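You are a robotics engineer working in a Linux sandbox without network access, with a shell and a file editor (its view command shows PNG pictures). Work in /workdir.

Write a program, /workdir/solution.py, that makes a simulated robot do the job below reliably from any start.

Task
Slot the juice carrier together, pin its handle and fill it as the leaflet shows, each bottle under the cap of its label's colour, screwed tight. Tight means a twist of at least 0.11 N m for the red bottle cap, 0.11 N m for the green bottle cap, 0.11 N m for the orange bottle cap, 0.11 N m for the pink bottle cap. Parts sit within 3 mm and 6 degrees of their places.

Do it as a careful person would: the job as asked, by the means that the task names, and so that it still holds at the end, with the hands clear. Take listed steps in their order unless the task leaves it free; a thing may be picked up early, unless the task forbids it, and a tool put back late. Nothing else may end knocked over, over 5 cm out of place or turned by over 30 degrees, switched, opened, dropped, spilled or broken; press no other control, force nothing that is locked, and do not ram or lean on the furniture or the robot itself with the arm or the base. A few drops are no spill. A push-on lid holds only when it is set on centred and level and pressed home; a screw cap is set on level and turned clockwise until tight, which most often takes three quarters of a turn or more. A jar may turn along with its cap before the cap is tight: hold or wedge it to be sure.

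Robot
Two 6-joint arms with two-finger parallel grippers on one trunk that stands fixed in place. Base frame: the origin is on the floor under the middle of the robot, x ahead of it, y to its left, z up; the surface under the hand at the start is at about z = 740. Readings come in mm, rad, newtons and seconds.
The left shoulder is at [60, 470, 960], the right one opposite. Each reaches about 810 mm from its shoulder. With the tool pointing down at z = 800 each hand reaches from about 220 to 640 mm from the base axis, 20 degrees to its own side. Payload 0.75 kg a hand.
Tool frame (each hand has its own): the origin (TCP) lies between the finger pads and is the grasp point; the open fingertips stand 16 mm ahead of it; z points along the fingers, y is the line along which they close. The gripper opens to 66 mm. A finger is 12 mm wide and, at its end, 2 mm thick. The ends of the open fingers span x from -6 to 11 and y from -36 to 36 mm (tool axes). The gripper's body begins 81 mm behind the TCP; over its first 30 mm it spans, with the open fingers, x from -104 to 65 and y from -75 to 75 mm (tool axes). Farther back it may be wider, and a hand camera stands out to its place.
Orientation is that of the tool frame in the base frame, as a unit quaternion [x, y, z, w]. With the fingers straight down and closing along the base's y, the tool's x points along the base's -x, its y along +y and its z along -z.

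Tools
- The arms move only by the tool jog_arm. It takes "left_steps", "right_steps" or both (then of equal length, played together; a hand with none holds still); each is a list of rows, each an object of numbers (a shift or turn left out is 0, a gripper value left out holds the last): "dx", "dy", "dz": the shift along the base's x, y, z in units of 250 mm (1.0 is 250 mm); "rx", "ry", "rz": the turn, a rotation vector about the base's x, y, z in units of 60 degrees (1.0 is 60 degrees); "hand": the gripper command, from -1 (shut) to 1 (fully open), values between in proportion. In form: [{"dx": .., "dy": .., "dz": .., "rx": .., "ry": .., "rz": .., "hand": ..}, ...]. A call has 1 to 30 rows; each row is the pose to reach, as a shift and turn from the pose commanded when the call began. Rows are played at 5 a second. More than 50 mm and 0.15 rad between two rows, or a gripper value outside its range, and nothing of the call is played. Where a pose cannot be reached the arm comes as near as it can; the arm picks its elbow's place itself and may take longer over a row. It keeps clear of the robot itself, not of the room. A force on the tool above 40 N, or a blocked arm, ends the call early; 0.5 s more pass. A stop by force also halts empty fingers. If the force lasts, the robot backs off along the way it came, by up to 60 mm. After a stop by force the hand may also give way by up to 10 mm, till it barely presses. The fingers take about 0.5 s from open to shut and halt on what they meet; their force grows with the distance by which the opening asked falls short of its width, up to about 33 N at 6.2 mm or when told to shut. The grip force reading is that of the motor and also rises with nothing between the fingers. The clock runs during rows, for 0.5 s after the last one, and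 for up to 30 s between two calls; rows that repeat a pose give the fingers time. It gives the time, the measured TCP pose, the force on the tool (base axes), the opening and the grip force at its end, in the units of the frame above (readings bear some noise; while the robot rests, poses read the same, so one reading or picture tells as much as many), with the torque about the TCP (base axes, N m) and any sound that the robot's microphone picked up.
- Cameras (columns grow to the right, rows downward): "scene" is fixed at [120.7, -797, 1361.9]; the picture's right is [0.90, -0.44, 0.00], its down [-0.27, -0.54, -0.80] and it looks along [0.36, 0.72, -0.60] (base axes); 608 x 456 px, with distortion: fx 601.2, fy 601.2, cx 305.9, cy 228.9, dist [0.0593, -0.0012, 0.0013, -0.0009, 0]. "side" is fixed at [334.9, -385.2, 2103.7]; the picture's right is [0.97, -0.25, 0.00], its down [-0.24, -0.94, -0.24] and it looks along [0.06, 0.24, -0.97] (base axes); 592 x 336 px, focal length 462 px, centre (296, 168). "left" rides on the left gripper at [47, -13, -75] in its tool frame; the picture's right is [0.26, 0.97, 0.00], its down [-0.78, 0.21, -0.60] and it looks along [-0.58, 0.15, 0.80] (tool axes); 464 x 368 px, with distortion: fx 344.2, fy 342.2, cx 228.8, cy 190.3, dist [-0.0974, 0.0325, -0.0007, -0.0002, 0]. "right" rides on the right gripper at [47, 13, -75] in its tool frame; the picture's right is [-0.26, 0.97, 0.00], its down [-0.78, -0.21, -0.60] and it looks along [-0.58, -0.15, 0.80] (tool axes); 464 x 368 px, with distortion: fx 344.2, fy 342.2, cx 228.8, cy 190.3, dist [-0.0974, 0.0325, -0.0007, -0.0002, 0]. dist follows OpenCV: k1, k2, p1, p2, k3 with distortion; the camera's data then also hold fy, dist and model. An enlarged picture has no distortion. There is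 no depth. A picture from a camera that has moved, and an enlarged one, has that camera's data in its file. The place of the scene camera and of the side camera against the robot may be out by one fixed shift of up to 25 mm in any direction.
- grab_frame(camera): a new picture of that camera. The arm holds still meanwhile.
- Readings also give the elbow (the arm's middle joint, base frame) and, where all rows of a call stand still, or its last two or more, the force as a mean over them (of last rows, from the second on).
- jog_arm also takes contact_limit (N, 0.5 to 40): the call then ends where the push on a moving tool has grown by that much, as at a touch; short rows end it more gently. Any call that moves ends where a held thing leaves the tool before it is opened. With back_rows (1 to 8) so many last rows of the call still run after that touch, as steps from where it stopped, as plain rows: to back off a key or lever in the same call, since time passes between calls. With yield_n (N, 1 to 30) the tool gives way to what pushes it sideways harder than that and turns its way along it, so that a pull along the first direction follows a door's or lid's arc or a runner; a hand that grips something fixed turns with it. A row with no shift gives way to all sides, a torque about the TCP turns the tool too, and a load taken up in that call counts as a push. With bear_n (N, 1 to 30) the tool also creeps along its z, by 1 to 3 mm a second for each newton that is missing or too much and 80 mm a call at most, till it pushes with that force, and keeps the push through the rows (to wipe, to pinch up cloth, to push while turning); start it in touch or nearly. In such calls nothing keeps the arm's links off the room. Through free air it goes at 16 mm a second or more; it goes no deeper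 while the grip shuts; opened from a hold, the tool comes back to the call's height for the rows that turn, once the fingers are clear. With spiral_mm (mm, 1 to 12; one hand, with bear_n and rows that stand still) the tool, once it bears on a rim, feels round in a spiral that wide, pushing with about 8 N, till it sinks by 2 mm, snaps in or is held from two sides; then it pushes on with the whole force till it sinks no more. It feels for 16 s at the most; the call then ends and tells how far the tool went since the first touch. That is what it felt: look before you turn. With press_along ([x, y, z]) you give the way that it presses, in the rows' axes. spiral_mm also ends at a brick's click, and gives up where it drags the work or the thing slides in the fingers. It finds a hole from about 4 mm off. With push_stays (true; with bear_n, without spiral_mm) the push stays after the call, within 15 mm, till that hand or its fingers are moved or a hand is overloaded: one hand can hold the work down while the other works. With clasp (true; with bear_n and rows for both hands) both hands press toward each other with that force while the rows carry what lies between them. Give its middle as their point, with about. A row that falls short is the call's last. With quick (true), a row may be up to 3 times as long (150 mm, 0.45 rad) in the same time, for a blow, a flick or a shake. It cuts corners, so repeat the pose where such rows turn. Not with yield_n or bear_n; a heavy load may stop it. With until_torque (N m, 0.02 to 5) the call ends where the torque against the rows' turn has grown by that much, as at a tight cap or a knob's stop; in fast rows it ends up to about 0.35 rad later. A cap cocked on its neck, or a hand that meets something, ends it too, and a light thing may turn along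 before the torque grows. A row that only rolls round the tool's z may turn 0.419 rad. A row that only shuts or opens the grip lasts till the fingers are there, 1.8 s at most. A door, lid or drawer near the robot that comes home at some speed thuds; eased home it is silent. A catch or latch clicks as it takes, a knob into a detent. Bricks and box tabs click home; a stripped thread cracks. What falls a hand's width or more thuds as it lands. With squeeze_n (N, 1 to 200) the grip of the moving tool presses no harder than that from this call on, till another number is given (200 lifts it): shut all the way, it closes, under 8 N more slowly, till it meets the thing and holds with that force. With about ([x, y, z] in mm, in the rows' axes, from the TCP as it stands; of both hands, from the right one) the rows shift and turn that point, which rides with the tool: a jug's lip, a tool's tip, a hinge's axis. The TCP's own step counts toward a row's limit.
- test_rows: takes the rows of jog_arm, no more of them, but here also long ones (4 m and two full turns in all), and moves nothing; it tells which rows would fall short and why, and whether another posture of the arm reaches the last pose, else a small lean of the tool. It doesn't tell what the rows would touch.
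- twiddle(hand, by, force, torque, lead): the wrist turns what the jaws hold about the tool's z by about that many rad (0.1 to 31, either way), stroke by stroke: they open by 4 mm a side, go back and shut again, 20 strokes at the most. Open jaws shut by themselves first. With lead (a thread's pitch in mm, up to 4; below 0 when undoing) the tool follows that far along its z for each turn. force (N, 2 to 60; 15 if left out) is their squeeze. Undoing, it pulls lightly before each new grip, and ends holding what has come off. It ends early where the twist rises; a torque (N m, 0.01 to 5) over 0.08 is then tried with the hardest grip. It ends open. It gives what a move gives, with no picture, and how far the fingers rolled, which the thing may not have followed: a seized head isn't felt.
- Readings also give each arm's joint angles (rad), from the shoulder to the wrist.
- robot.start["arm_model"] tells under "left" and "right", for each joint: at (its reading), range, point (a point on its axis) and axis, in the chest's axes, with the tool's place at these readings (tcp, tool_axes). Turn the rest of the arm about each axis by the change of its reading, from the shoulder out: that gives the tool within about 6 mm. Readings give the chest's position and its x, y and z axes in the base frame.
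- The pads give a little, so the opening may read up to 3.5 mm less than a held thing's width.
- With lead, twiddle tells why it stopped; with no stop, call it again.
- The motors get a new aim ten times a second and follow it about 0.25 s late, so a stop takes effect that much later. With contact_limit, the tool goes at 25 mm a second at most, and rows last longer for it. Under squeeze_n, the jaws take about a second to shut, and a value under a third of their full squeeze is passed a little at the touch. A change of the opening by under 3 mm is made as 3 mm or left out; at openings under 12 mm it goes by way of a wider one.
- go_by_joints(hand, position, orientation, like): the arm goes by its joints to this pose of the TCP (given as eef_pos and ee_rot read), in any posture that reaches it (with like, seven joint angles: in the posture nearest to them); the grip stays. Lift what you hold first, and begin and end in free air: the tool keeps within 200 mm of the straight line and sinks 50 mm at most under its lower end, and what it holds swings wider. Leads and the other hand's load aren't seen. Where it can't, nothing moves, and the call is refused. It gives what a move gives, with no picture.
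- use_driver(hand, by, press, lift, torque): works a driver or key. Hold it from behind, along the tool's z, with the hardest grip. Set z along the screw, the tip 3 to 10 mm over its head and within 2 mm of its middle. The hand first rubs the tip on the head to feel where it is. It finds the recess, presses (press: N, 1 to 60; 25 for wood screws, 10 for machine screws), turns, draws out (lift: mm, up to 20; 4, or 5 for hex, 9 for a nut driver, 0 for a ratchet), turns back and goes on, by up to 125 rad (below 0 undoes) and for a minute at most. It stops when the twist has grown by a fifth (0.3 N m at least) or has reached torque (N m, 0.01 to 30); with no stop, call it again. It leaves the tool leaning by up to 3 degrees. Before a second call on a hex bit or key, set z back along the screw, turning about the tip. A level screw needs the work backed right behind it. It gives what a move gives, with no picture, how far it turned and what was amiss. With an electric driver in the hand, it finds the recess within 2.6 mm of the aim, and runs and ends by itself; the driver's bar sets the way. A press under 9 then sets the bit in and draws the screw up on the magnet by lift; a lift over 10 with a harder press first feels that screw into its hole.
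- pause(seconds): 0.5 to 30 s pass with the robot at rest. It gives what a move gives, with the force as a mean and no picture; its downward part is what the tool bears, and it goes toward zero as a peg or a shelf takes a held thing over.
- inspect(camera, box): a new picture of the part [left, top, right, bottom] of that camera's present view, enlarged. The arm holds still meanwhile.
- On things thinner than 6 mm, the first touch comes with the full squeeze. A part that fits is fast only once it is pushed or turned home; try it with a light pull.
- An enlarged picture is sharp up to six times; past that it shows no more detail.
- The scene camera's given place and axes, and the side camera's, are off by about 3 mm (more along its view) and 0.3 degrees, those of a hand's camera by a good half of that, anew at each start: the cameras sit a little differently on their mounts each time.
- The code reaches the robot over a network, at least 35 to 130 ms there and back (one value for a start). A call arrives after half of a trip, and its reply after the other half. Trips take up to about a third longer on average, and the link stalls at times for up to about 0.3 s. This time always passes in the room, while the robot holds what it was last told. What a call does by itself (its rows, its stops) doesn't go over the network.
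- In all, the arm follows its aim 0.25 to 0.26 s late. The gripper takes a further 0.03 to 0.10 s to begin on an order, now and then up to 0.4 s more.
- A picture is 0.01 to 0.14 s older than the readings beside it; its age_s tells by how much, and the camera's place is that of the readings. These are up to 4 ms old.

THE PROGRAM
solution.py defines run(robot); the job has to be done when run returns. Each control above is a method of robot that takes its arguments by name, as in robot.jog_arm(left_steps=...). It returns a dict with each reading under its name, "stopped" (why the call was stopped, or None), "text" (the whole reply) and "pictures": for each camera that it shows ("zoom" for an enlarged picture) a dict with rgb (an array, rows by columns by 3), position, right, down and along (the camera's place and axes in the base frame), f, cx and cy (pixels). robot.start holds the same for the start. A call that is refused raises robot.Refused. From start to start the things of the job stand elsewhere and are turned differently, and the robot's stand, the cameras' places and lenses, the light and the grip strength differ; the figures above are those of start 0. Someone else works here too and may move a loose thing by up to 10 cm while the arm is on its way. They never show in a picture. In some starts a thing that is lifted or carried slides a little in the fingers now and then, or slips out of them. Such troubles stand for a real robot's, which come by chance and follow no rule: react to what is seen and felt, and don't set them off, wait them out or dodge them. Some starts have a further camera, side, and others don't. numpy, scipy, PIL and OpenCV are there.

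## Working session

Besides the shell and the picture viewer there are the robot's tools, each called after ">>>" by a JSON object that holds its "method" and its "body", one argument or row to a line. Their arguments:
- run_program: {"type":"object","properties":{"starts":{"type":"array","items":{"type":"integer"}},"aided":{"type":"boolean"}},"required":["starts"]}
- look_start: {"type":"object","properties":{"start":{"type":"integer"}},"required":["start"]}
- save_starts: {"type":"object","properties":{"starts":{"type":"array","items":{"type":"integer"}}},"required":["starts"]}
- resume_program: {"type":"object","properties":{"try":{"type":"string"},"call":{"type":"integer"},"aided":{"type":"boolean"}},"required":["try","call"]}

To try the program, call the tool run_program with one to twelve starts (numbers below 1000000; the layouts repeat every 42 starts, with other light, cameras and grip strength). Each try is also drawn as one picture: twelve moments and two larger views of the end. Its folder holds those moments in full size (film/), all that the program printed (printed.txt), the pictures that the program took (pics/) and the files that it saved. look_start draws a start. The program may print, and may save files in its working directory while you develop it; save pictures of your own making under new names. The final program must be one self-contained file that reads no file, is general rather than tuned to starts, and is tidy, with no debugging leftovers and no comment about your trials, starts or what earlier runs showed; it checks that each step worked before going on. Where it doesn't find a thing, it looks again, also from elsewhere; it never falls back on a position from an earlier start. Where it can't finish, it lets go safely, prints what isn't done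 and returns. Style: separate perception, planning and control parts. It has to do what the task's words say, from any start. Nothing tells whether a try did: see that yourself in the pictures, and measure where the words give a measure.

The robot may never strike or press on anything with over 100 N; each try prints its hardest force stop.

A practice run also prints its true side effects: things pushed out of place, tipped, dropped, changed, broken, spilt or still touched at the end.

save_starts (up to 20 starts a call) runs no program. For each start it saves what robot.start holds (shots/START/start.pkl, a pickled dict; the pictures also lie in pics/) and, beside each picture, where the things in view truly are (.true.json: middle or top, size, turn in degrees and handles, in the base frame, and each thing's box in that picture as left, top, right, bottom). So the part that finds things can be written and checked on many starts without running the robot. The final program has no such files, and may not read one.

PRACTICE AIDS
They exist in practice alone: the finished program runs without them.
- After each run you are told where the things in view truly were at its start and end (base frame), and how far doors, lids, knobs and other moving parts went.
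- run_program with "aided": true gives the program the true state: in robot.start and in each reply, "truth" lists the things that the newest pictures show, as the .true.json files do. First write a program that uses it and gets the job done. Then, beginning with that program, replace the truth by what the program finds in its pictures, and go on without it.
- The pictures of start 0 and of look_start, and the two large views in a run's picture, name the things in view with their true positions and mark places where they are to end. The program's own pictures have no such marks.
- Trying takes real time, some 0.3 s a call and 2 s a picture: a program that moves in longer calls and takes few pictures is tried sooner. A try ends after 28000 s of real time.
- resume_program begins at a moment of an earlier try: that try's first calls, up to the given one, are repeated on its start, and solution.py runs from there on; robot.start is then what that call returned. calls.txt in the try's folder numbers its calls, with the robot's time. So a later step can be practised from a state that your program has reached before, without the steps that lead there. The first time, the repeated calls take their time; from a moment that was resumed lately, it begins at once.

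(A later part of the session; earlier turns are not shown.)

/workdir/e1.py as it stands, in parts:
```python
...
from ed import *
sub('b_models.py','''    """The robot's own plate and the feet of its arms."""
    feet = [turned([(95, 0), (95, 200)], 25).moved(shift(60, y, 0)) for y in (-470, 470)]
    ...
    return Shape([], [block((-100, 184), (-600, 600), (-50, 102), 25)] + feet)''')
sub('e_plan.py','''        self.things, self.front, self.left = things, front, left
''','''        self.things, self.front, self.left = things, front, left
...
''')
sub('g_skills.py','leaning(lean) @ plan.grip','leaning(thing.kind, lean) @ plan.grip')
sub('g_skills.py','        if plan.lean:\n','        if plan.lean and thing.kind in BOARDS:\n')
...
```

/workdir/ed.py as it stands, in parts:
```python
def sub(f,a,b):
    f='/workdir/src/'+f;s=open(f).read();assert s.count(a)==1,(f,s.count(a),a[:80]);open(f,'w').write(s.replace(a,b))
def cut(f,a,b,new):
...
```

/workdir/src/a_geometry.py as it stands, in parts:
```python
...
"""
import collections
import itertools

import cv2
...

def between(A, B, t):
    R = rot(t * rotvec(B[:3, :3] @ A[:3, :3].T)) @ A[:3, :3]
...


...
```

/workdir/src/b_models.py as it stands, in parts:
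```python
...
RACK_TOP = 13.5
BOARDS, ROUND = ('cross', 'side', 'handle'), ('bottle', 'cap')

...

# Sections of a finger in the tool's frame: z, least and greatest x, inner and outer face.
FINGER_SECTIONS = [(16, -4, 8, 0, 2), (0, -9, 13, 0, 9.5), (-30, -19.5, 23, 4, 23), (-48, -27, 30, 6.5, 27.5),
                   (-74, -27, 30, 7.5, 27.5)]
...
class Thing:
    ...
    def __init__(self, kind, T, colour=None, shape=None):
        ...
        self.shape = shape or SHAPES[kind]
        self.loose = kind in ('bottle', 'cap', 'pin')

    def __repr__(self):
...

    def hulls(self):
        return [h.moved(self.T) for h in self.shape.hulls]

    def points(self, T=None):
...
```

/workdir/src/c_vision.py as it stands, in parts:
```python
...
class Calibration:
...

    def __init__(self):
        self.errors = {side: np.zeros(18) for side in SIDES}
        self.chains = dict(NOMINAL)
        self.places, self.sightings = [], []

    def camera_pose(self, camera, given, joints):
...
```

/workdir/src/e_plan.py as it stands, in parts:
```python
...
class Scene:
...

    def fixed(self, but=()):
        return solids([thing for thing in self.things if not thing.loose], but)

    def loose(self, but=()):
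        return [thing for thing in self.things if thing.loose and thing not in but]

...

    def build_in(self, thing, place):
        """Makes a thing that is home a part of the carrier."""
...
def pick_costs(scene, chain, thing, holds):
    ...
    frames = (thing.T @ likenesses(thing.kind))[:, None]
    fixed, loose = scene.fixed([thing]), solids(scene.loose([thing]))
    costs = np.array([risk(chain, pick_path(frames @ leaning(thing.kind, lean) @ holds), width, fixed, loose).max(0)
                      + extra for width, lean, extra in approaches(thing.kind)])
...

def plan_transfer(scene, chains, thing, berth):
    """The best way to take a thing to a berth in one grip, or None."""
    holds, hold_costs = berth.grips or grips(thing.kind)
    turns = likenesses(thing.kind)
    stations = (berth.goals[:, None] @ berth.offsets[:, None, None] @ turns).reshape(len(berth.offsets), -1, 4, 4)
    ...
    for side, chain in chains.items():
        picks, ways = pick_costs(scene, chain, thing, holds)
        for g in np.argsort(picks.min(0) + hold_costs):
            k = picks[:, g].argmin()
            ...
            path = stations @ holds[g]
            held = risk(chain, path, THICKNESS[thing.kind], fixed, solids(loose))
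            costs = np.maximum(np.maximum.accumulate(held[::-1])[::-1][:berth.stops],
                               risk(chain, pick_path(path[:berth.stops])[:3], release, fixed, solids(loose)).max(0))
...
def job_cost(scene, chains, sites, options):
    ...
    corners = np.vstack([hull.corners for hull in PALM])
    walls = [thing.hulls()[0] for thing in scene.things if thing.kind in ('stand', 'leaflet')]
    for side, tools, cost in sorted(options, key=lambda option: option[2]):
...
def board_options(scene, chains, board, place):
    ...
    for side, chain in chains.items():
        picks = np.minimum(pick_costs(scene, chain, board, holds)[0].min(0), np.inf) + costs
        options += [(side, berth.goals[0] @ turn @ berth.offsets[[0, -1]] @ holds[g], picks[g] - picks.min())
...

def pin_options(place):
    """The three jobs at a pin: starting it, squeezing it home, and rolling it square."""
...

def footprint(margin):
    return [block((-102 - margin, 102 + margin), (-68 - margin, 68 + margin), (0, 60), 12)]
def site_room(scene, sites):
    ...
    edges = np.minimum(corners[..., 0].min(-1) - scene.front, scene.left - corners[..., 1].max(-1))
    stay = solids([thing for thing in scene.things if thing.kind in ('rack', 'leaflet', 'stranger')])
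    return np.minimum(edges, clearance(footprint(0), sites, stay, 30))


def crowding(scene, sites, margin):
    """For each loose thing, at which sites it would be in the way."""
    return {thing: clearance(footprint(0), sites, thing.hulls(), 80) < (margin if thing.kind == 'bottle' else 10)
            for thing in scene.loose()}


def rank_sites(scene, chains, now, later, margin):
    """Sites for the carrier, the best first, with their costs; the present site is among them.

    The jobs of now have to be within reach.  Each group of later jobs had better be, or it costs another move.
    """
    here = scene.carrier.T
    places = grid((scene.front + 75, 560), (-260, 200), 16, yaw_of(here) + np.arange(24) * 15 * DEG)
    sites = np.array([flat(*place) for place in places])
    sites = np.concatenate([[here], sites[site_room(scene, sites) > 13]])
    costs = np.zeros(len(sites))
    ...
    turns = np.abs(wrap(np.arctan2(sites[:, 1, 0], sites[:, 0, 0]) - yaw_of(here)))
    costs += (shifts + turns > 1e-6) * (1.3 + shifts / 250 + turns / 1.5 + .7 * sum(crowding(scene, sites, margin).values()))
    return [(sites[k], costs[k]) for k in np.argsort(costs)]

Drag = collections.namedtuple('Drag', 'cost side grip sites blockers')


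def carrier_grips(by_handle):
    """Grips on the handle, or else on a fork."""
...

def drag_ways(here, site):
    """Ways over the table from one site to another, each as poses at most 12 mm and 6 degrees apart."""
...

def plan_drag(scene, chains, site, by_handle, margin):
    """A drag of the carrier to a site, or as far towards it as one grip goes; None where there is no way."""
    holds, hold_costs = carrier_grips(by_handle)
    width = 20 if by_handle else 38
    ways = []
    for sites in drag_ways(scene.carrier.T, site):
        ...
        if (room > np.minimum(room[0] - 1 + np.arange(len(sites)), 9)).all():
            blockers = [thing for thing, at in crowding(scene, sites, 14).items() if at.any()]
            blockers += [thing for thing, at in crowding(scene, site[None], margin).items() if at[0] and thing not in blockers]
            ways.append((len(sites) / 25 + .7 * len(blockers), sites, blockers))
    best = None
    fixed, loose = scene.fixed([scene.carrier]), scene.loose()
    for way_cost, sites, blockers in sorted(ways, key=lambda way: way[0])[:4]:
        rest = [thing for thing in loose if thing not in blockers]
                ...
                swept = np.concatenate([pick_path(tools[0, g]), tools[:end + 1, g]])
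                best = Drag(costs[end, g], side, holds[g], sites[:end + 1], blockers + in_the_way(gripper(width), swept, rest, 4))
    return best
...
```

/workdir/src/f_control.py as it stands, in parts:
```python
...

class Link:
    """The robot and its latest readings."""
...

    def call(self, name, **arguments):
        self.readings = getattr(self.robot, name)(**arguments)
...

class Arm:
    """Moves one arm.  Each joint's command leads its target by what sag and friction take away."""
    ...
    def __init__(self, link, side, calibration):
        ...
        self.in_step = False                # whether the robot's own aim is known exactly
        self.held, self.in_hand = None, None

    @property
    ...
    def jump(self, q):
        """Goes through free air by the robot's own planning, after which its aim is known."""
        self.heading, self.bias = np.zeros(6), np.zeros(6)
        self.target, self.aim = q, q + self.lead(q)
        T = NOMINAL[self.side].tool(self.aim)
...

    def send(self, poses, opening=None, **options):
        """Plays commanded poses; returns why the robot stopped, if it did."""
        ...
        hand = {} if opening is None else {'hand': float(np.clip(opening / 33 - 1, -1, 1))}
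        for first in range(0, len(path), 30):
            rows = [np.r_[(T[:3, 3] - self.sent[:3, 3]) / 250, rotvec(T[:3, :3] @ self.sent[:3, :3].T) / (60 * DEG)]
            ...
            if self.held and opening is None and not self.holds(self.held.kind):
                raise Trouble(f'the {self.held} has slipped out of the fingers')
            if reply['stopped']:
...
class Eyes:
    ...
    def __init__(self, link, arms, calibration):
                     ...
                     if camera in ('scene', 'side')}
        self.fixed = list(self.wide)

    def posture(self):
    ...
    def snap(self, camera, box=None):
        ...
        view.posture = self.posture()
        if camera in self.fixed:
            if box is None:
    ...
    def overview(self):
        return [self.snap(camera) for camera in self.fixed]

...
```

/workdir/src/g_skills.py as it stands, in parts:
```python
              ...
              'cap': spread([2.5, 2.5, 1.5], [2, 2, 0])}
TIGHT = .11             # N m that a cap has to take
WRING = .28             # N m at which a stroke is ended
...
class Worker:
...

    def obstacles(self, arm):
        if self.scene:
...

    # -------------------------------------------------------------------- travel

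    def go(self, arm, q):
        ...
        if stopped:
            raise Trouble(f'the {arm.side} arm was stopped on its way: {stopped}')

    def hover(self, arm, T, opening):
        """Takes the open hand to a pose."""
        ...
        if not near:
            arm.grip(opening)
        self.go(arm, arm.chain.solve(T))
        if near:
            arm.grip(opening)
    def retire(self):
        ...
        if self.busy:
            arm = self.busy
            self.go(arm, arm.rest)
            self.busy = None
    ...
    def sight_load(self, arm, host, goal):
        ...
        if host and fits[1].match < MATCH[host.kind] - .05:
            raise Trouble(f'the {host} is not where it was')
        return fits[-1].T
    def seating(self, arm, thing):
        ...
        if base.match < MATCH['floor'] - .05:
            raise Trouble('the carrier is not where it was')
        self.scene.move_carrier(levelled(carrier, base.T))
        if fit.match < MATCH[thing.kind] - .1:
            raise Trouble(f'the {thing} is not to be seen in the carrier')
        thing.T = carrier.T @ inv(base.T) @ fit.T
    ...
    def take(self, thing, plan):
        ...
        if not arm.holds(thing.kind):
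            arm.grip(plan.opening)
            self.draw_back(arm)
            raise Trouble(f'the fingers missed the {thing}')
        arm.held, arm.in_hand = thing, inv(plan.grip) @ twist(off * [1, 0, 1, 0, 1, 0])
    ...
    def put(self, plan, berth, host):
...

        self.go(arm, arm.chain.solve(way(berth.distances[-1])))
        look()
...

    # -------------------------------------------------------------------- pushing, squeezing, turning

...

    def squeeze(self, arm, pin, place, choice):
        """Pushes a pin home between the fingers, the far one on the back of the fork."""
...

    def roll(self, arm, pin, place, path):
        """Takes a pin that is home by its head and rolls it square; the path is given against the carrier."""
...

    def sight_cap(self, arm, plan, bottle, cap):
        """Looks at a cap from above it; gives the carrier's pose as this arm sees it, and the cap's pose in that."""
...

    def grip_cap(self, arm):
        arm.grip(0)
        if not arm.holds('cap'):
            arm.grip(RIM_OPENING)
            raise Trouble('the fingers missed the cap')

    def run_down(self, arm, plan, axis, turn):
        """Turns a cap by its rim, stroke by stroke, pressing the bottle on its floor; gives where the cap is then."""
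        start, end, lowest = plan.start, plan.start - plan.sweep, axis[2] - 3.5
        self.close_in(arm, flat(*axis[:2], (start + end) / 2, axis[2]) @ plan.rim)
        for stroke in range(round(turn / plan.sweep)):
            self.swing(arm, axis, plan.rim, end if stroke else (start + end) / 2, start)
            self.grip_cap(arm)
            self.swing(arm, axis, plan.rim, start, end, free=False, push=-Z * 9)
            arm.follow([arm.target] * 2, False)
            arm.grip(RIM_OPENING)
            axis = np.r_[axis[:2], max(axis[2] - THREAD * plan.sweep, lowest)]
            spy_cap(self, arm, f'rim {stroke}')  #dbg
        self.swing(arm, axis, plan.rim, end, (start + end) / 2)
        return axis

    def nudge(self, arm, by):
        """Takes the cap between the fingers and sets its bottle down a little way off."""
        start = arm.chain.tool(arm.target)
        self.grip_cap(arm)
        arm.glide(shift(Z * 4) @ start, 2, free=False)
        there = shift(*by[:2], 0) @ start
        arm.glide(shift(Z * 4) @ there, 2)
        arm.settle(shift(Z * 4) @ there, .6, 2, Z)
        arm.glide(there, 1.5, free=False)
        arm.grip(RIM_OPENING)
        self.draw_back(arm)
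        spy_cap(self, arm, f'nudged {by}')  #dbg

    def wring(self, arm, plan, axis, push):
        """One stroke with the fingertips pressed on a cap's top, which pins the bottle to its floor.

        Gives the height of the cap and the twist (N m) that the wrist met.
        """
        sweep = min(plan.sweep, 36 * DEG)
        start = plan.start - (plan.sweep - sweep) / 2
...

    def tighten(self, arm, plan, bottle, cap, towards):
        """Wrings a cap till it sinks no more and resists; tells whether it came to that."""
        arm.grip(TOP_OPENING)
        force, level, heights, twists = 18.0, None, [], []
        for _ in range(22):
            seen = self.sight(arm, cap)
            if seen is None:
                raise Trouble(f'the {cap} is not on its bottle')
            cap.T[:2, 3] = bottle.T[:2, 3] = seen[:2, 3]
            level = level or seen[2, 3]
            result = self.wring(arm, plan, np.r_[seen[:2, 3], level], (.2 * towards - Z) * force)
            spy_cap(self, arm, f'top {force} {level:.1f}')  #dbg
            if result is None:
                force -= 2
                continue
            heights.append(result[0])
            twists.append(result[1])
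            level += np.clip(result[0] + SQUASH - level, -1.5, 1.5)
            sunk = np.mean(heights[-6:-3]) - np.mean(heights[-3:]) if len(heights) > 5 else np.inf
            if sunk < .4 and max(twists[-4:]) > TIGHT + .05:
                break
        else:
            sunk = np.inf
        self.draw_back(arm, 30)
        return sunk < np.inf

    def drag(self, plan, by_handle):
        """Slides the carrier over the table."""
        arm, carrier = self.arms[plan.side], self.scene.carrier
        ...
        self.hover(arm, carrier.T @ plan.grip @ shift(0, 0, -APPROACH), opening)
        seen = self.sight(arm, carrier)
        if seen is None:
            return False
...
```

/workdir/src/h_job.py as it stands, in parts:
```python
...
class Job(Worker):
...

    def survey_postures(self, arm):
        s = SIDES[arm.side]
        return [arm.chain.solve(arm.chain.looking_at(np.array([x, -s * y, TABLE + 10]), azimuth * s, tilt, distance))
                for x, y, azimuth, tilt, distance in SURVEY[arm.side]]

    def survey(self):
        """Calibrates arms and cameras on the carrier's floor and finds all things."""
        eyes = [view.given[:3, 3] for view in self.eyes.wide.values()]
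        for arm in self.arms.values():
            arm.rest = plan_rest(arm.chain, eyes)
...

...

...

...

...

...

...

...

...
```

```bash
cd /workdir && cat > /tmp/e2.py <<'E'
import sys;sys.path[:0]=['/workdir']
from ed import *
# ---- models
sub('b_models.py','''
# Sections of a finger''','''
SHAPES['carrier'] = SHAPES['floor']
for _kind, _place in BOARD_PLACES + [('pin', T) for T in PIN_PLACES] + [('bottle', T) for T in CELLS.values()]:
    SHAPES['carrier'] = SHAPES['carrier'].plus(SHAPES[_kind], _place)

# Sections of a finger''')
sub('b_models.py',"BOARDS, ROUND = ('cross', 'side', 'handle'), ('bottle', 'cap')","BOARDS, ROUND, LOOSE = ('cross', 'side', 'handle'), ('bottle', 'cap'), ('bottle', 'cap', 'pin')")
sub('b_models.py','''        self.loose = kind in ('bottle', 'cap', 'pin')
''','''        self.loose = kind in LOOSE
        self.bound_for = None       # its pose in the carrier, once it is on its way there
''')
sub('b_models.py','''    def hulls(self):
        return [h.moved(self.T) for h in self.shape.hulls]
''','''    def hulls(self, T=None):
        """Its solids, where it is or at another pose."""
        return [h.moved(self.T if T is None else T) for h in self.shape.hulls]
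''')
sub('a_geometry.py','''def between(A''','''def alike(A, B, mm, degrees):
    return gap(A, B) < mm and abs(yaw_of(inv(A) @ B)) < degrees * DEG


def between(A''')
# ---- planning
cut('e_plan.py',"    def fixed(self, but=()):","    def loose(self, but","""    def only(self, things):
        \"\"\"The same table with other things on it.\"\"\"
        scene = copy.copy(self)
        scene.things = things
        return scene

    def all(self, *kinds):
        return [thing for thing in self.things if thing.kind in kinds]

    def fixed(self, but=()):
        return solids([thing for thing in self.things if not thing.loose], but)

""")
sub('a_geometry.py',"import collections\n","import collections\nimport copy\n")
sub('e_plan.py','''    def build_in(self''','''    def unload(self, thing):
        thing.loose = thing.kind in LOOSE
        self.cargo = [other for other in self.cargo if other is not thing]

    def build_in(self''')
sub('e_plan.py','''def plan_transfer(scene, chains, thing, berth):
    """The best way to take a thing to a berth in one grip, or None."""
    holds, hold_costs = berth.grips or grips(thing.kind)
''','''def ease(scene, chains, thing):
    """The least cost of taking a thing."""
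    holds, costs = grips(thing.kind)
    return min((pick_costs(scene, chain, thing, holds)[0] + costs).min() for chain in chains.values())


def plan_transfer(scene, chains, thing, berth, held=None):
    """The best way to take a thing to a berth in one grip, which may be one that holds it already; or None."""
    holds, hold_costs = berth.grips or grips(thing.kind) if held is None else (held[None], np.zeros(1))
''')
sub('e_plan.py','''        picks, ways = pick_costs(scene, chain, thing, holds)
        for g in''','''        picks, ways = pick_costs(scene, chain, thing, holds) if held is None else np.zeros((2, 1, 1), int)
        for g in''')
sub('e_plan.py','''            held = risk(chain, path, THICKNESS[thing.kind], fixed, solids(loose))
            costs = np.maximum(np.maximum.accumulate(held[::-1])''','''            carrying = risk(chain, path, THICKNESS[thing.kind], fixed, solids(loose))
            costs = np.maximum(np.maximum.accumulate(carrying[::-1])''')
sub('e_plan.py','''    fixed, loose = scene.fixed([thing]), solids(scene.loose([thing]))
    givers =''','''    fixed, loose = scene.fixed([thing]) + list(keep_out), solids(scene.loose([thing]))
    givers =''')
sub('e_plan.py',"walls = [thing.hulls()[0] for thing in scene.things if thing.kind in ('stand', 'leaflet')]","walls = [thing.hulls()[0] for thing in scene.all('stand', 'leaflet')]")
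sub('e_plan.py',"picks = np.minimum(pick_costs(scene, chain, board, holds)[0].min(0), np.inf) + costs","picks = pick_costs(scene, chain, board, holds)[0].min(0) + costs")
cut('e_plan.py','def pin_options(place):','def footprint','''def fetching(scene, chains, side, thing):
    """Cost of getting a thing into one hand, to which the other one may have to pass it."""
    grip = PIN_GRIP if thing.kind == 'pin' else grips(thing.kind)[0][6]
    tools = pick_path(thing.T @ likenesses(thing.kind) @ grip)
    if not thing.loose or np.isfinite(chains[side].strain(tools).max(0)).any():
        return 0.0
    return .8 if plan_parking(scene, chains, thing, [side], grip=grip, count=1) else 3.0


def pin_options(scene, chains, place):
    """The three jobs at a pin: starting it, squeezing it home, and rolling it square."""
    berth = berth_for('pin', np.eye(4), place)
    jobs = [[(side, berth.goals[0] @ berth.offsets[[0, -1]] @ PIN_GRIP,
              min(fetching(scene, chains, side, pin) for pin in scene.all('pin'))) for side in SIDES]]
    for paths, _, costs in (squeeze_paths(place), square_paths(place)):
        jobs.append([(side, path[[0, -2]], cost - costs.min()) for side in SIDES for path, cost in zip(paths, costs)])
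    return jobs


def cell_options(scene, chains, colour):
    """The job at a cell: the ends of a stroke on its cap."""
    options = []
    for side in chains:
        handed = sum(fetching(scene, chains, side, scene.first(kind, colour)) for kind in ROUND)
        for tilt, flip in itertools.product((22, 34), (0, 1)):
            ends = [CELLS[colour] @ flat(0, 0, yaw * DEG, CAP_SET + up) @ rim_grip(tilt, flip)
                    for yaw, up in ((-24, 0), (24, 0), (0, 60))]
            options.append((side, np.array(ends), handed + (tilt - 22) / 25 + .2 * flip))
    return options


def jobs_ahead(scene, chains):
    """What is left to do at the carrier, in groups of jobs that are done at one site."""
    boards, groups = scene.all(*BOARDS), []
    if boards:
        things, jobs = [thing for thing in scene.things if not thing.loose], []
        for board, (_, place) in zip(boards, BOARD_PLACES[-len(boards):]):
            if board not in scene.cargo:
                jobs.append(board_options(scene.only(things), chains, board, place))
            things.remove(board)
        groups.append(jobs)
    groups += [pin_options(scene, chains, place) for place in PIN_PLACES[2 - len(scene.all('pin')):]]
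    return groups + [[cell_options(scene, chains, colour) for colour in CELLS]]


''')
sub('e_plan.py',"    stay = solids([thing for thing in scene.things if thing.kind in ('rack', 'leaflet', 'stranger')])\n    return np.minimum(edges, clearance(footprint(0), sites, stay, 30))",
"    return np.minimum(edges, clearance(footprint(0), sites, solids(scene.all('rack', 'leaflet', 'stranger')), 30))")
cut('e_plan.py','def crowding(','def rank_sites','''def crowding(scene, sites, margin):
    """For each loose thing, at which sites it would be in the way."""
    return {thing: clearance(footprint(0), sites, thing.hulls(), 80) < (margin if thing.kind == 'bottle' else 10)
            for thing in scene.loose()}


def trapped(scene, chains, site):
    """The loose things that would be hard to take beside the finished carrier at a site."""
    bare = scene.only(scene.all('rack', 'leaflet', 'stranger', 'stand'))
    beside = scene.only(bare.things + [Thing('carrier', site)])
    near = [thing for thing in scene.loose() if clearance(footprint(0), site, thing.hulls(), 90) < 90]
    return [thing for thing in near if ease(beside, chains, thing) > ease(bare, chains, thing) + 1.2]


''')
cut('e_plan.py','def rank_sites','    here = scene.carrier.T','''def rank_sites(scene, chains, now, later, margin, leave=False, count=8):
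    """Some sites for the carrier, the best first; the present one is among them unless it has to be left.

    The jobs of now have to be within reach.  Each group of later jobs had better be, or it costs another move.
    """
''')
cut('e_plan.py',"    costs += (shifts + turns > 1e-6)","\n\nDrag =",'''    moves = 1.3 + shifts / 250 + turns / 1.5 + .7 * sum(crowding(scene, sites, margin).values())
    costs += np.where(shifts + turns > 1e-6, moves, 0)
    ranking = []
    for k in np.argsort(costs):
        if len(ranking) < count and not any(alike(sites[k], site, 30, 20) for site, _ in ranking + [(here, 0)] * leave):
            ranking.append((sites[k], costs[k]))
    stuck = {thing: .7 if np.isfinite(ease(scene, chains, thing)) else 5 for thing in scene.loose()}
    ranking.sort(key=lambda entry: entry[1] + sum(stuck[thing] for thing in trapped(scene, chains, entry[0])))
    return [site for site, _ in ranking]
''')
cut('e_plan.py','def carrier_grips','def drag_ways','''def carrier_grips(scene):
    """Grips on the handle once that is in, or else on a fork: poses against the carrier, costs, and opening."""
    if scene.all('handle'):
        options = list(itertools.product((-FORK_X, FORK_X), range(4), (0, 20, 35, 48), (0, 1)))
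        holds = np.array([grip_at((x, 0, FORK_TOP - 11), tilt, flip, 9, k * np.pi / 2) for x, k, tilt, flip in options])
        costs, width = np.array([(tilt / 50) ** 2 + .2 * (k % 2) + .15 * flip for _, k, tilt, flip in options]), 38
    else:
        holds, costs = grips('handle')
        holds, costs = np.concatenate(HANDLE_PLACE @ likenesses('handle')[:, None] @ holds), np.tile(costs, 2)
        width = 20
    room = clearance(gripper(width), pick_path(scene.carrier.T @ holds)[:4], solids([scene.carrier] + scene.cargo))
    return holds[room.min(0) > 1], costs[room.min(0) > 1], width


''')
sub('e_plan.py',"'cost side grip sites blockers'","'cost side grip opening sites blockers'")
sub('e_plan.py','''def plan_drag(scene, chains, site, by_handle, margin):''','''def plan_drag(scene, chains, site, margin):''')
sub('e_plan.py','''    holds, hold_costs = carrier_grips(by_handle)
    width = 20 if by_handle else 38
''','''    holds, hold_costs, width = carrier_grips(scene)
''')
sub('e_plan.py','''            blockers = [thing for thing, at in crowding(scene, sites, 14).items() if at.any()]
            blockers += [thing for thing, at in crowding(scene, site[None], margin).items() if at[0] and thing not in blockers]
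''','''            passing, ending = crowding(scene, sites, 14), crowding(scene, site, margin)
            blockers = [thing for thing in passing if passing[thing].any() or ending[thing]]
''')
sub('e_plan.py',"fixed, loose = scene.fixed([scene.carrier]), scene.loose()","fixed, loose = scene.fixed([scene.carrier] + scene.cargo), scene.loose()")
sub('e_plan.py',"key=lambda way: way[0])[:4]:","key=lambda way: way[0])[:4 * bool(len(holds))]:")
sub('e_plan.py',"                best = Drag(costs[end, g], side, holds[g], sites[:end + 1], blockers + in_the_way(gripper(width), swept, rest, 4))",
"""                best = Drag(costs[end, g], side, holds[g], width, sites[:end + 1],
                            blockers + in_the_way(gripper(width), swept, rest, 4))""")
# ---- control
sub('f_control.py','''class Link:''','''class Missing(Trouble):
    """A thing is not where it should be."""

    def __init__(self, thing):
        super().__init__(f'the {thing} is not where it should be')
        self.thing = thing


class Link:''')
cut('f_control.py',"    def call(self, name","class Arm",'''    def ask(self, name, **arguments):
        try:
            return getattr(self.robot, name)(**arguments)
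        except self.robot.Refused as refusal:
            raise Trouble(f'the robot refused {name}: {refusal}') from None

    def call(self, name, **arguments):
        self.readings = self.ask(name, **arguments)
        return self.readings

    def picture(self, camera, box=None):
        if box is None:
            return self.ask('grab_frame', camera=camera)['pictures'][camera]
        return self.ask('inspect', camera=camera, box=box)['pictures']['zoom']


''')
cut('f_control.py',"        self.heading, self.bias = np.zeros(6), np.zeros(6)\n        self.target, self.aim = q","    def send(",'''        aim = q - self.SAG * self.chain.weight(q) + self.learnt.mean(0)
        T = NOMINAL[self.side].tool(aim)
        self.link.call('go_by_joints', hand=self.side, position=T[:3, 3].tolist(),
                       orientation=Rotation.from_matrix(T[:3, :3]).as_quat().tolist(), like=np.insert(q, 2, 0).tolist())
        self.heading, self.bias = np.zeros(6), np.zeros(6)
        self.target, self.aim, self.sent, self.in_step = q, aim, T, True

''')
sub('f_control.py','''                raise Trouble(f'the {self.held} has slipped out of the fingers')''','''                lost, self.held = self.held, None
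                raise Missing(lost)''')
sub('f_control.py','''        self.held, self.in_hand = None, None
''','''        self.held, self.in_hand, self.opening = None, None, self.width
''')
sub('f_control.py','''        for first in range(0, len(path), 30):''','''        self.opening = self.opening if opening is None else opening
        for first in range(0, len(path), 30):''')
E
python /tmp/e2.py && grep -n "LOOSE" src/*.py
```

```text
src/b_models.py:134:BOARDS, ROUND, LOOSE = ('cross', 'side', 'handle'), ('bottle', 'cap'), ('bottle', 'cap', 'pin')
src/b_models.py:295:        self.loose = kind in LOOSE
src/e_plan.py:55:        thing.loose = thing.kind in LOOSE
src/h_job.py:7:LOOSE = [('bottle', colour) for colour in CELLS] + [('cap', colour) for colour in CELLS] + [('pin', None)] * 2
src/h_job.py:97:        for kind, colour in LOOSE:
```

```bash
cd /workdir && cat > /tmp/e3.py <<'E'
import sys;sys.path[:0]=['/workdir']
from ed import *
G='g_skills.py'
cut(G,"            arm = self.busy\n            self.go(arm, arm.rest)","    # ---",'''            self.go(self.busy, self.busy.rest)
            self.busy = None

    def draw_back(self, arm, distance=APPROACH):
        """Pulls the empty hand back along its fingers, as far as the arm's reach allows."""
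        start = arm.chain.tool(arm.target)
        for back, up in ((distance, 0), (distance * .7, 0), (distance * .3, distance * .5), (0, distance * .6)):
            T = shift(Z * up) @ start @ shift(0, 0, -back)
            if np.isfinite(arm.chain.solve(T)).all():
                arm.glide(between(start, T, .3), 4, free=False)
                arm.glide(T, 12, free=False)
                break
        self.resume(arm)

    def resume(self, arm):
        """Gets an arm that has been stopped back in step with the robot's aim, once it is in free air."""
        if not arm.in_step and not arm.held and clearance(gripper(arm.width), arm.T, self.obstacles(arm)) > 8:
            arm.jump(arm.q)
            note('resumed', DEV['t'], arm.miss(arm.chain.tool(arm.target)))  #dbg

''')
sub(G,'''            raise Trouble(f'the {arm.side} arm was stopped on its way: {stopped}')
''','''            raise Trouble(f'the {arm.side} arm was stopped on its way: {stopped}')
        self.resume(arm)
''')
sub(G,"            raise Trouble(f'the {host} is not where it was')","            raise Missing(host)")
sub(G,"            raise Trouble('the carrier is not where it was')","            raise Missing(carrier)")
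sub(G,"            raise Trouble(f'the {thing} is not to be seen in the carrier')","            raise Missing(thing)")
sub(G,'''            arm.grip(plan.opening)
            self.draw_back(arm)
            raise Trouble(f'the fingers missed the {thing}')''','''            raise Missing(thing)''')
cut(G,"        self.go(arm, arm.chain.solve(way(berth.distances[-1])))","    # -------------------------------------------------------------------- pushing",'''        def enter(attempt):
            if host or attempt:
                arm.glide(way(berth.mouth + 6), 5)
                look()
            arm.glide(way(berth.mouth + 4), 4)
            arm.settle(way(berth.mouth + 4), .7, 3, unit(way(1)[:3, 3] - way(0)[:3, 3]))
            pinning = host and thing.kind == 'pin'
            circle = min(attempt + pinning, 2) * 1.3 if host else 0
            left = self.advance(arm, way, berth.mouth, plan.short, circle)
            if pinning:
                look()
                left = -(inv(goal) @ arm.T @ arm.in_hand)[0, 3] - 1.5
                note('pin off', (inv(goal) @ arm.T @ arm.in_hand)[:3, 3])  #dbg
            if left > plan.short + 4.5:
                arm.glide(way(berth.mouth + 8), 4, free=False)
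            return left <= plan.short + 4.5

        self.go(arm, arm.chain.solve(way(berth.distances[-1])))
        try:
            look()
            if not any(enter(attempt) for attempt in range(5)):
                raise Trouble(f'the {thing} does not go in')
        except Trouble:
            if arm.held:
                arm.glide(way(berth.distances[-1]), 4, free=False)
            raise
        if not plan.short and thing.kind != 'pin':
            self.press(arm, 4)
        thing.T = goal @ plan.turn if host else levelled(thing, arm.T @ arm.in_hand)

    def put_back(self, arm):
        """Returns the held thing to where it was taken from."""
        home = arm.held.T @ inv(arm.in_hand)
        self.go(arm, arm.chain.solve(shift(Z * 25) @ home))
        arm.settle(shift(Z * 20) @ home)
        self.advance(arm, lambda height: shift(Z * height) @ home, 14, 0)
        self.let_go(arm)

    def let_go(self, arm):
        arm.grip(THICKNESS[arm.held.kind] + 6)
        arm.held = None
        self.draw_back(arm)

    def get_clear(self, keep=False):
        """Brings the working hand out of whatever it was at; what it holds, it keeps or puts back."""
        arm = self.busy
        if arm and arm.held and not keep:
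            self.put_back(arm)
        elif arm and not arm.held:
            if arm.width > arm.opening + 1.5:
                arm.grip(arm.width + 7)
            if clearance(gripper(arm.width), arm.T, self.obstacles(arm)) < 15:
                self.draw_back(arm)
        self.retire()

''')
cut(G,"    def squeeze(self","    def roll(self",'''    def squeeze(self, arm, pin, place, choice, above):
        """Pushes a pin home between the fingers, the far one on the back of the fork.

        The fingertips keep above the pin's axis, so as to let its end out; gives how far above they had best be.
        """
        def tool(span, height):
            return carrier @ squeezing(place, choice, FORK_Y - span / 2, height)

        carrier = self.scene.carrier.T
        self.hover(arm, tool(59, APPROACH), 66)
        carrier, at = self.seating(arm, pin)
        span = FORK_Y - at[1, 3] + PIN_HEAD / 2
        note('span', span)  #dbg
        through = PIN_HEAD + PIN_SHAFT
        if span > through + 3:
            self.close_in(arm, tool(span, -2))
            arm.glide(tool(through, -2), 2, free=False, opening=through - 5, squeeze_n=30)
            arm.grip(through - 5, 30)
            note('squeezed', arm.width)  #dbg
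            arm.grip(arm.width + 9)
        else:
            arm.grip(through + 9)
            self.close_in(arm, tool(through - 4, above))
        for _ in range(2):
            arm.glide(tool(through - 4, above), 3)
            arm.settle(tool(through - 4, above), .8, 2)
            arm.grip(PIN_SPAN - 7, 30)
            excess = arm.width - PIN_SPAN
            note('squeezed', arm.width, above, arm.miss(tool(through - 4, above)))  #dbg
            arm.grip(through + 7)
            above += 1.2 * np.sign(excess) * (abs(excess) > 1.6)
            if excess < 1.6:
                break
        self.draw_back(arm)
        pin.T = self.scene.carrier.T @ place @ rolled(place, PIN_ROLL)
        return above

''')
cut(G,"    def grip_cap(self","    def wring(self",'''    def grip_cap(self, arm):
        arm.grip(0)
        if not arm.holds('cap'):
            raise Trouble('the fingers missed the cap')

    def run_down(self, arm, plan, axis, turn):
        """Turns a cap by its rim, stroke by stroke, pressing the bottle on its floor."""
        start, end, lowest = plan.start, plan.start - plan.sweep, axis[2] - 3.5
        self.close_in(arm, flat(*axis[:2], (start + end) / 2, axis[2]) @ plan.rim)
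        for stroke in range(round(turn / plan.sweep)):
            self.swing(arm, axis, plan.rim, end if stroke else (start + end) / 2, start)
            self.grip_cap(arm)
            self.swing(arm, axis, plan.rim, start, end, free=False, push=-Z * 9)
            arm.follow([arm.target] * 2, False)
            arm.grip(RIM_OPENING)
            axis = np.r_[axis[:2], max(axis[2] - THREAD * plan.sweep, lowest)]
            spy_cap(self, arm, f'rim {stroke}')  #dbg
        self.swing(arm, axis, plan.rim, end, (start + end) / 2)
        self.draw_back(arm)

    def nudge(self, arm, plan, axis, goal):
        """Lifts a bottle a little by its cap, which is at an axis, and sets it down with its foot at a goal."""
        tool = flat(*axis[:2], plan.start - plan.sweep / 2, axis[2]) @ plan.rim
        self.close_in(arm, tool)
        self.grip_cap(arm)
        foot = axis - Z * CAP_DOWN
        arm.in_hand = shift(apply(inv(arm.T), foot) * [1, 0, 1])
        arm.held = Thing('cap', shift(foot))
        there = pose(tool[:3, :3], np.r_[goal[:2], foot[2]]) @ inv(arm.in_hand)
        try:
            arm.glide(shift(Z * 10) @ tool, 3, free=False)
            arm.glide(shift(Z * 10) @ there, 3)
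            arm.glide(shift(Z * 2) @ there, 2)
            arm.settle(shift(Z * 2) @ there, .7, 3)
            note('nudge miss', arm.miss(shift(Z * 2) @ there), 'by', goal[:2] - axis[:2])  #dbg
        except Missing:
            raise Trouble('the bottle slipped out of the fingers') from None
        finally:
            arm.held = None
            arm.grip(RIM_OPENING)
        self.draw_back(arm)
        spy_cap(self, arm, 'nudged')  #dbg

''')
cut(G,"    def tighten(self","        seen = self.sight(arm, carrier)\n        if seen is None:",'''    def tighten(self, arm, plan, bottle, cap, towards):
        """Wrings a cap till it sinks no more and resists."""
        arm.grip(TOP_OPENING)
        force, level, heights, twists = 18.0, None, [], []
        for _ in range(16):
            seen = self.sight(arm, cap)
            if seen is None:
                raise Trouble(f'the {cap} is not to be seen on its bottle')
            cap.T[:2, 3] = bottle.T[:2, 3] = seen[:2, 3]
            level = level or seen[2, 3]
            result = self.wring(arm, plan, np.r_[seen[:2, 3], level], (.2 * towards - Z) * force)
            spy_cap(self, arm, f'top {force} {level:.1f}')  #dbg
            if result is None:
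                force -= 2
                continue
            heights.append(result[0])
            twists.append(result[1])
            level += np.clip(result[0] + SQUASH - level, -1.5, 1.5)
            if len(heights) > 3 and np.mean(heights[-4:-2]) - np.mean(heights[-2:]) < .3 \\
                    and np.sort(twists[-4:])[-2] > TIGHT + .05:
                return self.draw_back(arm, 30)
        raise Trouble(f'the {cap} does not get tight')

    def drag(self, plan):
        """Slides the carrier over the table; False if it is not where it should be."""
        arm, carrier = self.arms[plan.side], self.scene.carrier
        self.hover(arm, carrier.T @ plan.grip @ shift(0, 0, -APPROACH), plan.opening)
''')
sub(G,"        arm.grip(opening)\n        self.draw_back(arm)\n        seen =","        arm.grip(plan.opening)\n        self.draw_back(arm)\n        seen =")
H='h_job.py'
cut(H,"LOOSE = [","    # ------",'''STOCK = [(kind, colour) for kind in ROUND for colour in CELLS] + [('pin', None)] * 2
ATTEMPTS = 5


class Job(Worker):
    """The steps of the leaflet, each one checked."""

    def __init__(self, robot):
        super().__init__(robot)
        self.tours = 0

    def steps(self):
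        """What is to be done, in order: (description, method, arguments)."""
        steps = [('finding the things', self.survey), ('bringing the floor within reach', self.prepare)]
        for k, (kind, place) in enumerate(BOARD_PLACES):
            steps.append((f'slotting in board {k + 1} ({kind})', self.fit_board, kind, place))
        for k, place in enumerate(PIN_PLACES):
            steps.append((f'bringing the hole for pin {k + 1} within reach', self.prepare))
            steps.append((f'pushing pin {k + 1} home', self.fit_pin, place))
        steps.append(('bringing the cells within reach', self.prepare))
        steps += [(f'standing the {colour} bottle in its cell', self.fit_bottle, colour) for colour in CELLS]
        for colour in CELLS:
            steps += [(f'screwing the {colour} cap on', self.fit_cap, colour),
                      (f'tightening the {colour} cap', self.tighten_cap, colour),
                      (f'centring the {colour} bottle', self.centre_bottle, colour, 1.5)]
        steps += [(f'checking the {colour} bottle', self.centre_bottle, colour, 2.0) for colour in CELLS]
        return steps + [('taking the hands away', self.retire)]

    def carry_out(self, step, *arguments):
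        """Does a step, setting things right and beginning anew as long as it goes wrong."""
        trouble = None
        for attempt in range(ATTEMPTS):
            try:
                if trouble:
                    self.recover(trouble, attempt)
                return step(*arguments)
            except Trouble as error:
                note('TROUBLE', attempt, repr(error), DEV['n'], traceback.extract_tb(error.__traceback__)[-2][2:3], traceback.extract_tb(error.__traceback__)[-1][2:3])  #dbg
                trouble = error
        raise trouble

    def recover(self, trouble, attempt):
        held = self.busy and self.busy.held
        self.get_clear(keep=held and held.kind in BOARDS and attempt % 3)
        if self.scene:
            self.relocate(self.scene.carrier)
            if isinstance(trouble, Missing) and trouble.thing is not self.scene.carrier:
                self.reclaim(trouble.thing)
            if isinstance(trouble, OutOfReach):
                self.get_clear()
                self.prepare(leave=True)

    def give_up(self):
        """Sets down what is in the hand and takes the hands away, as far as that can be done."""
        for _ in range(3):
            try:
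                return self.get_clear()
            except Trouble as trouble:
                print(f'Could not get clear: {trouble}.')

''')
cut(H,"    def survey_postures","    def survey(self)",'''    def survey_postures(self, arm):
        """Postures that between them show all of the table, from other sides each time."""
        s, swerve = SIDES[arm.side], (0, .4, -.4, .2, -.2)[self.tours // 2 % 5]
        self.tours += 1
        return [arm.chain.solve(arm.chain.looking_at(np.array([x, -s * y, TABLE + 10]), (azimuth + swerve) * s,
                                                     tilt + abs(swerve) / 4, distance))
                for x, y, azimuth, tilt, distance in SURVEY[arm.side]]

''')
sub(H,'''        eyes = [view.given[:3, 3] for view in self.eyes.wide.values()]
        for arm''','''        self.calibration.forget()
        eyes = [view.given[:3, 3] for view in self.eyes.wide.values()]
        for arm''')
sub('c_vision.py','''    def __init__(self):
        self.errors = {side''','''    def __init__(self):
        self.forget()

    def forget(self):
        self.errors = {side''')
sub(H,'''        self.eyes.wide = {camera: view for camera, view in self.eyes.wide.items() if self.calibration.count(camera)}
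        views = [self.eyes.place(view) for view in views if self.calibration.count(view.camera)]
        self.scene = self.take_stock(views, [self.eyes.place(view) for view in closer])
''','''        views = [self.eyes.place(view) for view in views if self.calibration.count(view.camera)]
        closer = [self.eyes.place(view) for view in closer]
        try:
            self.scene = self.take_stock(views, closer)
        except Trouble:
            for arm in self.arms.values():
                views += self.tour(arm, self.survey_postures(arm))
            self.scene = self.take_stock(views, closer)
        self.eyes.wide = {camera: view for camera, view in self.eyes.wide.items() if self.calibration.count(camera)}
''')
sub(H,"for kind, colour in LOOSE:","for kind, colour in STOCK:")
sub(H,'''        self.fixed = list(self.wide)
''' if 0 else "    def refresh(self):",'''    def reclaim(self, thing):
        """Looks on the table for a thing that has gone missing; failing that it may be where it was bound for."""
        self.scene.unload(thing)
        thing.T = thing.home
        try:
            self.relocate(thing)
        except Trouble:
            if thing.bound_for is None:
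                raise
            thing.T = self.scene.carrier.T @ thing.bound_for
            self.scene.load(thing)

    def refresh(self):''')
cut(H,"    def park(self","    def reach(self",'''    def park(self, thing, takers=tuple(SIDES), keep_out=None, grip=None, depth=0):
        """Sets a loose thing aside, where one of the takers can fetch it."""
        def berth():
            found = plan_parking(self.scene, self.chains, thing, takers, keep_out, grip)
            if not found:
                raise OutOfReach(f'there is no room to set the {thing} down')
            return found

        keep_out = keep_out or Thing('carrier', self.scene.carrier.T).hulls()
        self.let_go(self.transfer(thing, berth, None, keep_out, depth + 1))

    def transfer(self, thing, berth_of, host, keep_out=None, depth=0):
        """Brings a thing to its berth, clearing the way or changing hands if need be; gives the arm that holds it."""
        arm = self.busy_with(thing)
        if arm:
            berth = berth_of()
            plan = plan_transfer(self.scene, {arm.side: arm.chain}, thing, berth, inv(arm.in_hand))
            if plan:
                self.put(plan, berth, host)
                return arm
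            self.put_back(arm)
        for _ in range(7):
            berth = berth_of()
            plan = plan_transfer(self.scene, self.chains, thing, berth)
            note('plan', thing, plan and (plan.side, plan.cost, lean_of(plan.grip @ DOWN) / DEG, plan.opening, plan.short, plan.blockers))  #dbg
            if plan is None:
                takers = takers_of(self.scene, self.chains, thing, berth)
                if not (takers and thing.loose) or depth:
                    raise OutOfReach(f'the place for the {thing} is out of reach')
                self.park(thing, takers, grip=berth.grips and berth.grips[0][0])
            elif plan.blockers and depth < 2:
                carrier = keep_out or Thing('carrier', self.scene.carrier.T).hulls()
                self.park(plan.blockers[0], keep_out=carrier + thing.hulls(plan.goal), depth=depth)
            else:
                thing.home, thing.bound_for = thing.T, host and inv(self.scene.carrier.T) @ plan.goal @ plan.turn
                if self.take(thing, plan):
                    self.put(plan, berth, host)
                    return self.arms[plan.side]
                self.relocate(thing)
        raise Trouble(f'no way was found to move the {thing}')

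''')
sub('b_models.py',"        self.bound_for = None       # its pose in the carrier, once it is on its way there\n",
"        self.home = T               # where it was last taken from\n        self.bound_for = None       # its pose against the carrier, once it is on its way there\n")
sub(G,"    def obstacles(self, arm):",'''    def busy_with(self, thing):
        """The arm that holds a thing, if any."""
        return next((arm for arm in self.arms.values() if arm.held is thing), None)

    def obstacles(self, arm):''')
sub(H,"            self.park(plan.blockers[0], keep_out=[h.moved(paths[plan.choice, -1]) for h in gripper(max(widths))])",
"""            hand = [hull.moved(paths[plan.choice, -1]) for hull in gripper(max(widths))]
            self.park(plan.blockers[0], keep_out=hand + Thing('carrier', self.scene.carrier.T).hulls())""")
cut(H,"    def move_carrier(self","    def misfit(self",'''    def clear_site(self, site, keep_out=()):
        """Sets aside, as far as there is room, the things that the carrier would shut in at a site."""
        for thing in trapped(self.scene, self.chains, site):
            note('trapped', thing)  #dbg
            try:
                self.park(thing, keep_out=Thing('carrier', site).hulls() + list(keep_out))
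            except OutOfReach:
                continue

    def move_carrier(self, site, jobs, margin):
        """Slides the carrier to a site, near enough for some jobs; tells whether there was a way."""
        scene, cleared = self.scene, False
        for _ in range(10):
            here = scene.carrier.T
            within = all(np.isfinite(job_cost(scene, self.chains, here[None], job)) for job in jobs)
            if alike(site, here, 8, 5) and within:
                self.clear_site(here)
                return True
            plan = None if alike(site, here, 2, 1) else plan_drag(scene, self.chains, site, margin)
            note('drag plan', plan and (plan.side, plan.cost, len(plan.sites), plan.blockers))  #dbg
            if plan is None:
                break
            swept = [hull.moved(T) for T in plan.sites[::3] for hull in footprint(12)]
            if plan.blockers:
                self.park(plan.blockers[0], keep_out=swept + Thing('carrier', site).hulls())
            elif not cleared:
                self.clear_site(site, swept)
                cleared = True
            elif not self.drag(plan):
                self.relocate(scene.carrier)
        return False

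    # -------------------------------------------------------------------- the steps of the leaflet

    def prepare(self, leave=False):
        """Brings the carrier to where the coming steps are within reach, if that is worth it or must be."""
        self.refresh()
        now, *later = jobs_ahead(self.scene, self.chains)
        margin = 45 if self.scene.all('handle') else 25
        for site in rank_sites(self.scene, self.chains, now, later, margin, leave):
            note('site', site[:2, 3], yaw_of(site) / DEG, 'from', self.scene.carrier.T[:2, 3], yaw_of(self.scene.carrier.T) / DEG)  #dbg
            try:
                if self.move_carrier(site, now, margin):
                    return
            except OutOfReach:
                continue
        raise Trouble('the carrier cannot be brought within reach')

    def bring(self, part, host, place):
        """Takes a part to its place against a host, unless it is in the carrier already."""
        if part not in self.scene.cargo:
            if not self.busy_with(part):
                self.refresh()
            arm = self.transfer(part, lambda: berth_for(part.kind, host.T, place), host)
            self.scene.load(part)
            self.let_go(arm)

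''')
sub(H,"self.bring(board, place)","self.bring(board, self.scene.carrier, place)")
sub(H,'''        pin = min((thing for thing in scene.things if thing.kind == 'pin'), key=cost)
        self.bring(pin, place)
''','''        pin, above = min(scene.all('pin'), key=cost), 3.7
        self.bring(pin, scene.carrier, place)
''')
sub(H,"                self.squeeze(arm, pin, place, choice)","                above = self.squeeze(arm, pin, place, choice, above)")
sub(H,"self.bring(bottle, CELLS[colour])","self.bring(bottle, self.scene.carrier, CELLS[colour])")
cut(H,"    def fit_cap(self",None,'''    def view_cap(self, colour):
        """Looks at a cap from where it can be turned.

        Gives the arm and the plan for that, and the poses of the cell and of the cap as this arm sees them.
        """
        bottle, cap = self.scene.first('bottle', colour), self.scene.first('cap', colour)
        plan = plan_strokes(self.scene, self.chains, bottle, cap)
        if plan is None:
            raise OutOfReach(f'the {cap} cannot be turned')
        arm = self.arms[plan.side]
        above = flat(*cap.T[:2, 3], plan.start - plan.sweep / 2, cap.T[2, 3]) @ plan.rim @ shift(0, 0, -APPROACH)
        self.hover(arm, above, RIM_OPENING + 3)
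        carrier, at = self.seating(arm, cap)
        bottle.T[:2, 3] = cap.T[:2, 3]
        DEV['colour'] = colour  #dbg
        note('cap at', at[:3, 3] - CELLS[colour][:3, 3] - Z * CAP_DOWN, lean_of(at) / DEG, 'strokes', plan.side, plan.cost, lean_of(plan.rim @ DOWN) / DEG, plan.sweep / DEG)  #dbg
        spy_cap(self, arm, 'view')  #dbg
        return arm, plan, carrier @ CELLS[colour], carrier @ at

    def fit_cap(self, colour):
        cap = self.scene.first('cap', colour)
        self.bring(cap, self.scene.first('bottle', colour), shift(0, 0, CAP_SET))
        arm, plan, cell, seen = self.view_cap(colour)
        self.run_down(arm, plan, seen[:3, 3], RUN_DOWN)
        arm, plan, cell, seen = self.view_cap(colour)
        if (inv(cell) @ seen)[2, 3] > CAP_DOWN + 2 or lean_of(seen) > 8 * DEG:
            raise Trouble(f'the {cap} does not screw down')

    def tighten_cap(self, colour):
        """Stands the bottle in the outer corner of its cell, which keeps it from tipping, and wrings its cap."""
        bottle, cap = self.scene.first('bottle', colour), self.scene.first('cap', colour)
        arm, plan, cell, seen = self.view_cap(colour)
        outward = self.scene.carrier.T[:3, :3] @ (np.sign(CELLS[colour][:3, 3]) * [1, 1, 0])
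        corner = cell[:3, 3] + 3.5 * outward
        self.nudge(arm, plan, seen[:3, 3], corner)
        cap.T[:2, 3] = corner[:2]
        self.tighten(arm, plan, bottle, cap, unit(outward))

    def centre_bottle(self, colour, tolerance):
        for _ in range(4):
            arm, plan, cell, seen = self.view_cap(colour)
            if np.linalg.norm((seen - cell)[:2, 3]) < tolerance:
                return
            self.nudge(arm, plan, seen[:3, 3], cell[:3, 3])
            self.scene.first('cap', colour).T[:2, 3] = cell[:2, 3]
        raise Trouble(f'the {colour} bottle does not stand in the middle of its cell')


def run(robot):
    job = Job(robot)
    steps = job.steps()
    for k, (description, *step) in enumerate(steps):
        try:
            job.carry_out(*step)
        except Trouble as trouble:
            print(f'Stopped at {description}: {trouble}.')
            job.give_up()
            print('Not done: ' + ', '.join(description for description, *_ in steps[k:]) + '.')
            return
    print('The carrier is built, pinned and filled, and its caps are tight.')
''')
cut(G,"    def sight_cap(self","    def grip_cap(self","")
sub(G,"TIGHT = .11 ","RUN_DOWN = 600 * DEG    # the turn that takes a cap down its thread with some to spare\nTIGHT = .11 ")
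sub('f_control.py',"        self.fixed = list(self.wide)\n","")
sub('f_control.py',"        if camera in self.fixed:","        if camera in self.wide:")
sub('f_control.py',"for camera in self.fixed]","for camera in list(self.wide)]")
Z='z_dev.py'
sub(Z,"        try: step(*arguments)\n","        try: job.carry_out(step,*arguments)\n")
sub(Z,"    DEV['spy']=spy;return Un(io.BytesIO(zlib.decompress(b))).load()","""    DEV['spy']=spy;r=Un(io.BytesIO(zlib.decompress(b))).load();job=r[0];job.__dict__.setdefault('tours',2)
    for a in job.arms.values(): a.__dict__.setdefault('opening',a.width)
    for t in job.scene.things if job.scene else []: t.__dict__.setdefault('home',t.T);t.__dict__.setdefault('bound_for',None)
    return r""")
E
python /tmp/e3.py && cat > x_nudge.py <<'E'
def experiment(job):
    rng=np.random.default_rng(1)
    for colour in ('red','orange','pink','red','orange'):
        for k in range(4):
            arm,plan,cell,seen=job.view_cap(colour)
            off=rng.uniform(-3,3,3)*[1,1,0]*(k%2==0);R=cell[:3,:3]@CELLS[colour][:3,:3].T
            note('GOAL',off[:2]*np.sign(CELLS[colour][:2,3]))
            goal=cell[:3,3]+R@off
            job.nudge(arm,plan,seen[:3,3],goal);job.scene.first('cap',colour).T[:2,3]=goal[:2]
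    job.carry_out(job.fit_cap,'green');job.carry_out(job.tighten_cap,'green');job.carry_out(job.centre_bottle,'green',1.5)
    for c in CELLS: job.carry_out(job.centre_bottle,c,2.0)
    job.retire()
E
python build.py dev 99 runs/028_start21/ck20.bin x_nudge.py; python -m pyflakes solution.py 2>&1 | head
```

```text
step, call: (20, 1534)
python3.13: No module named pyflakes
```

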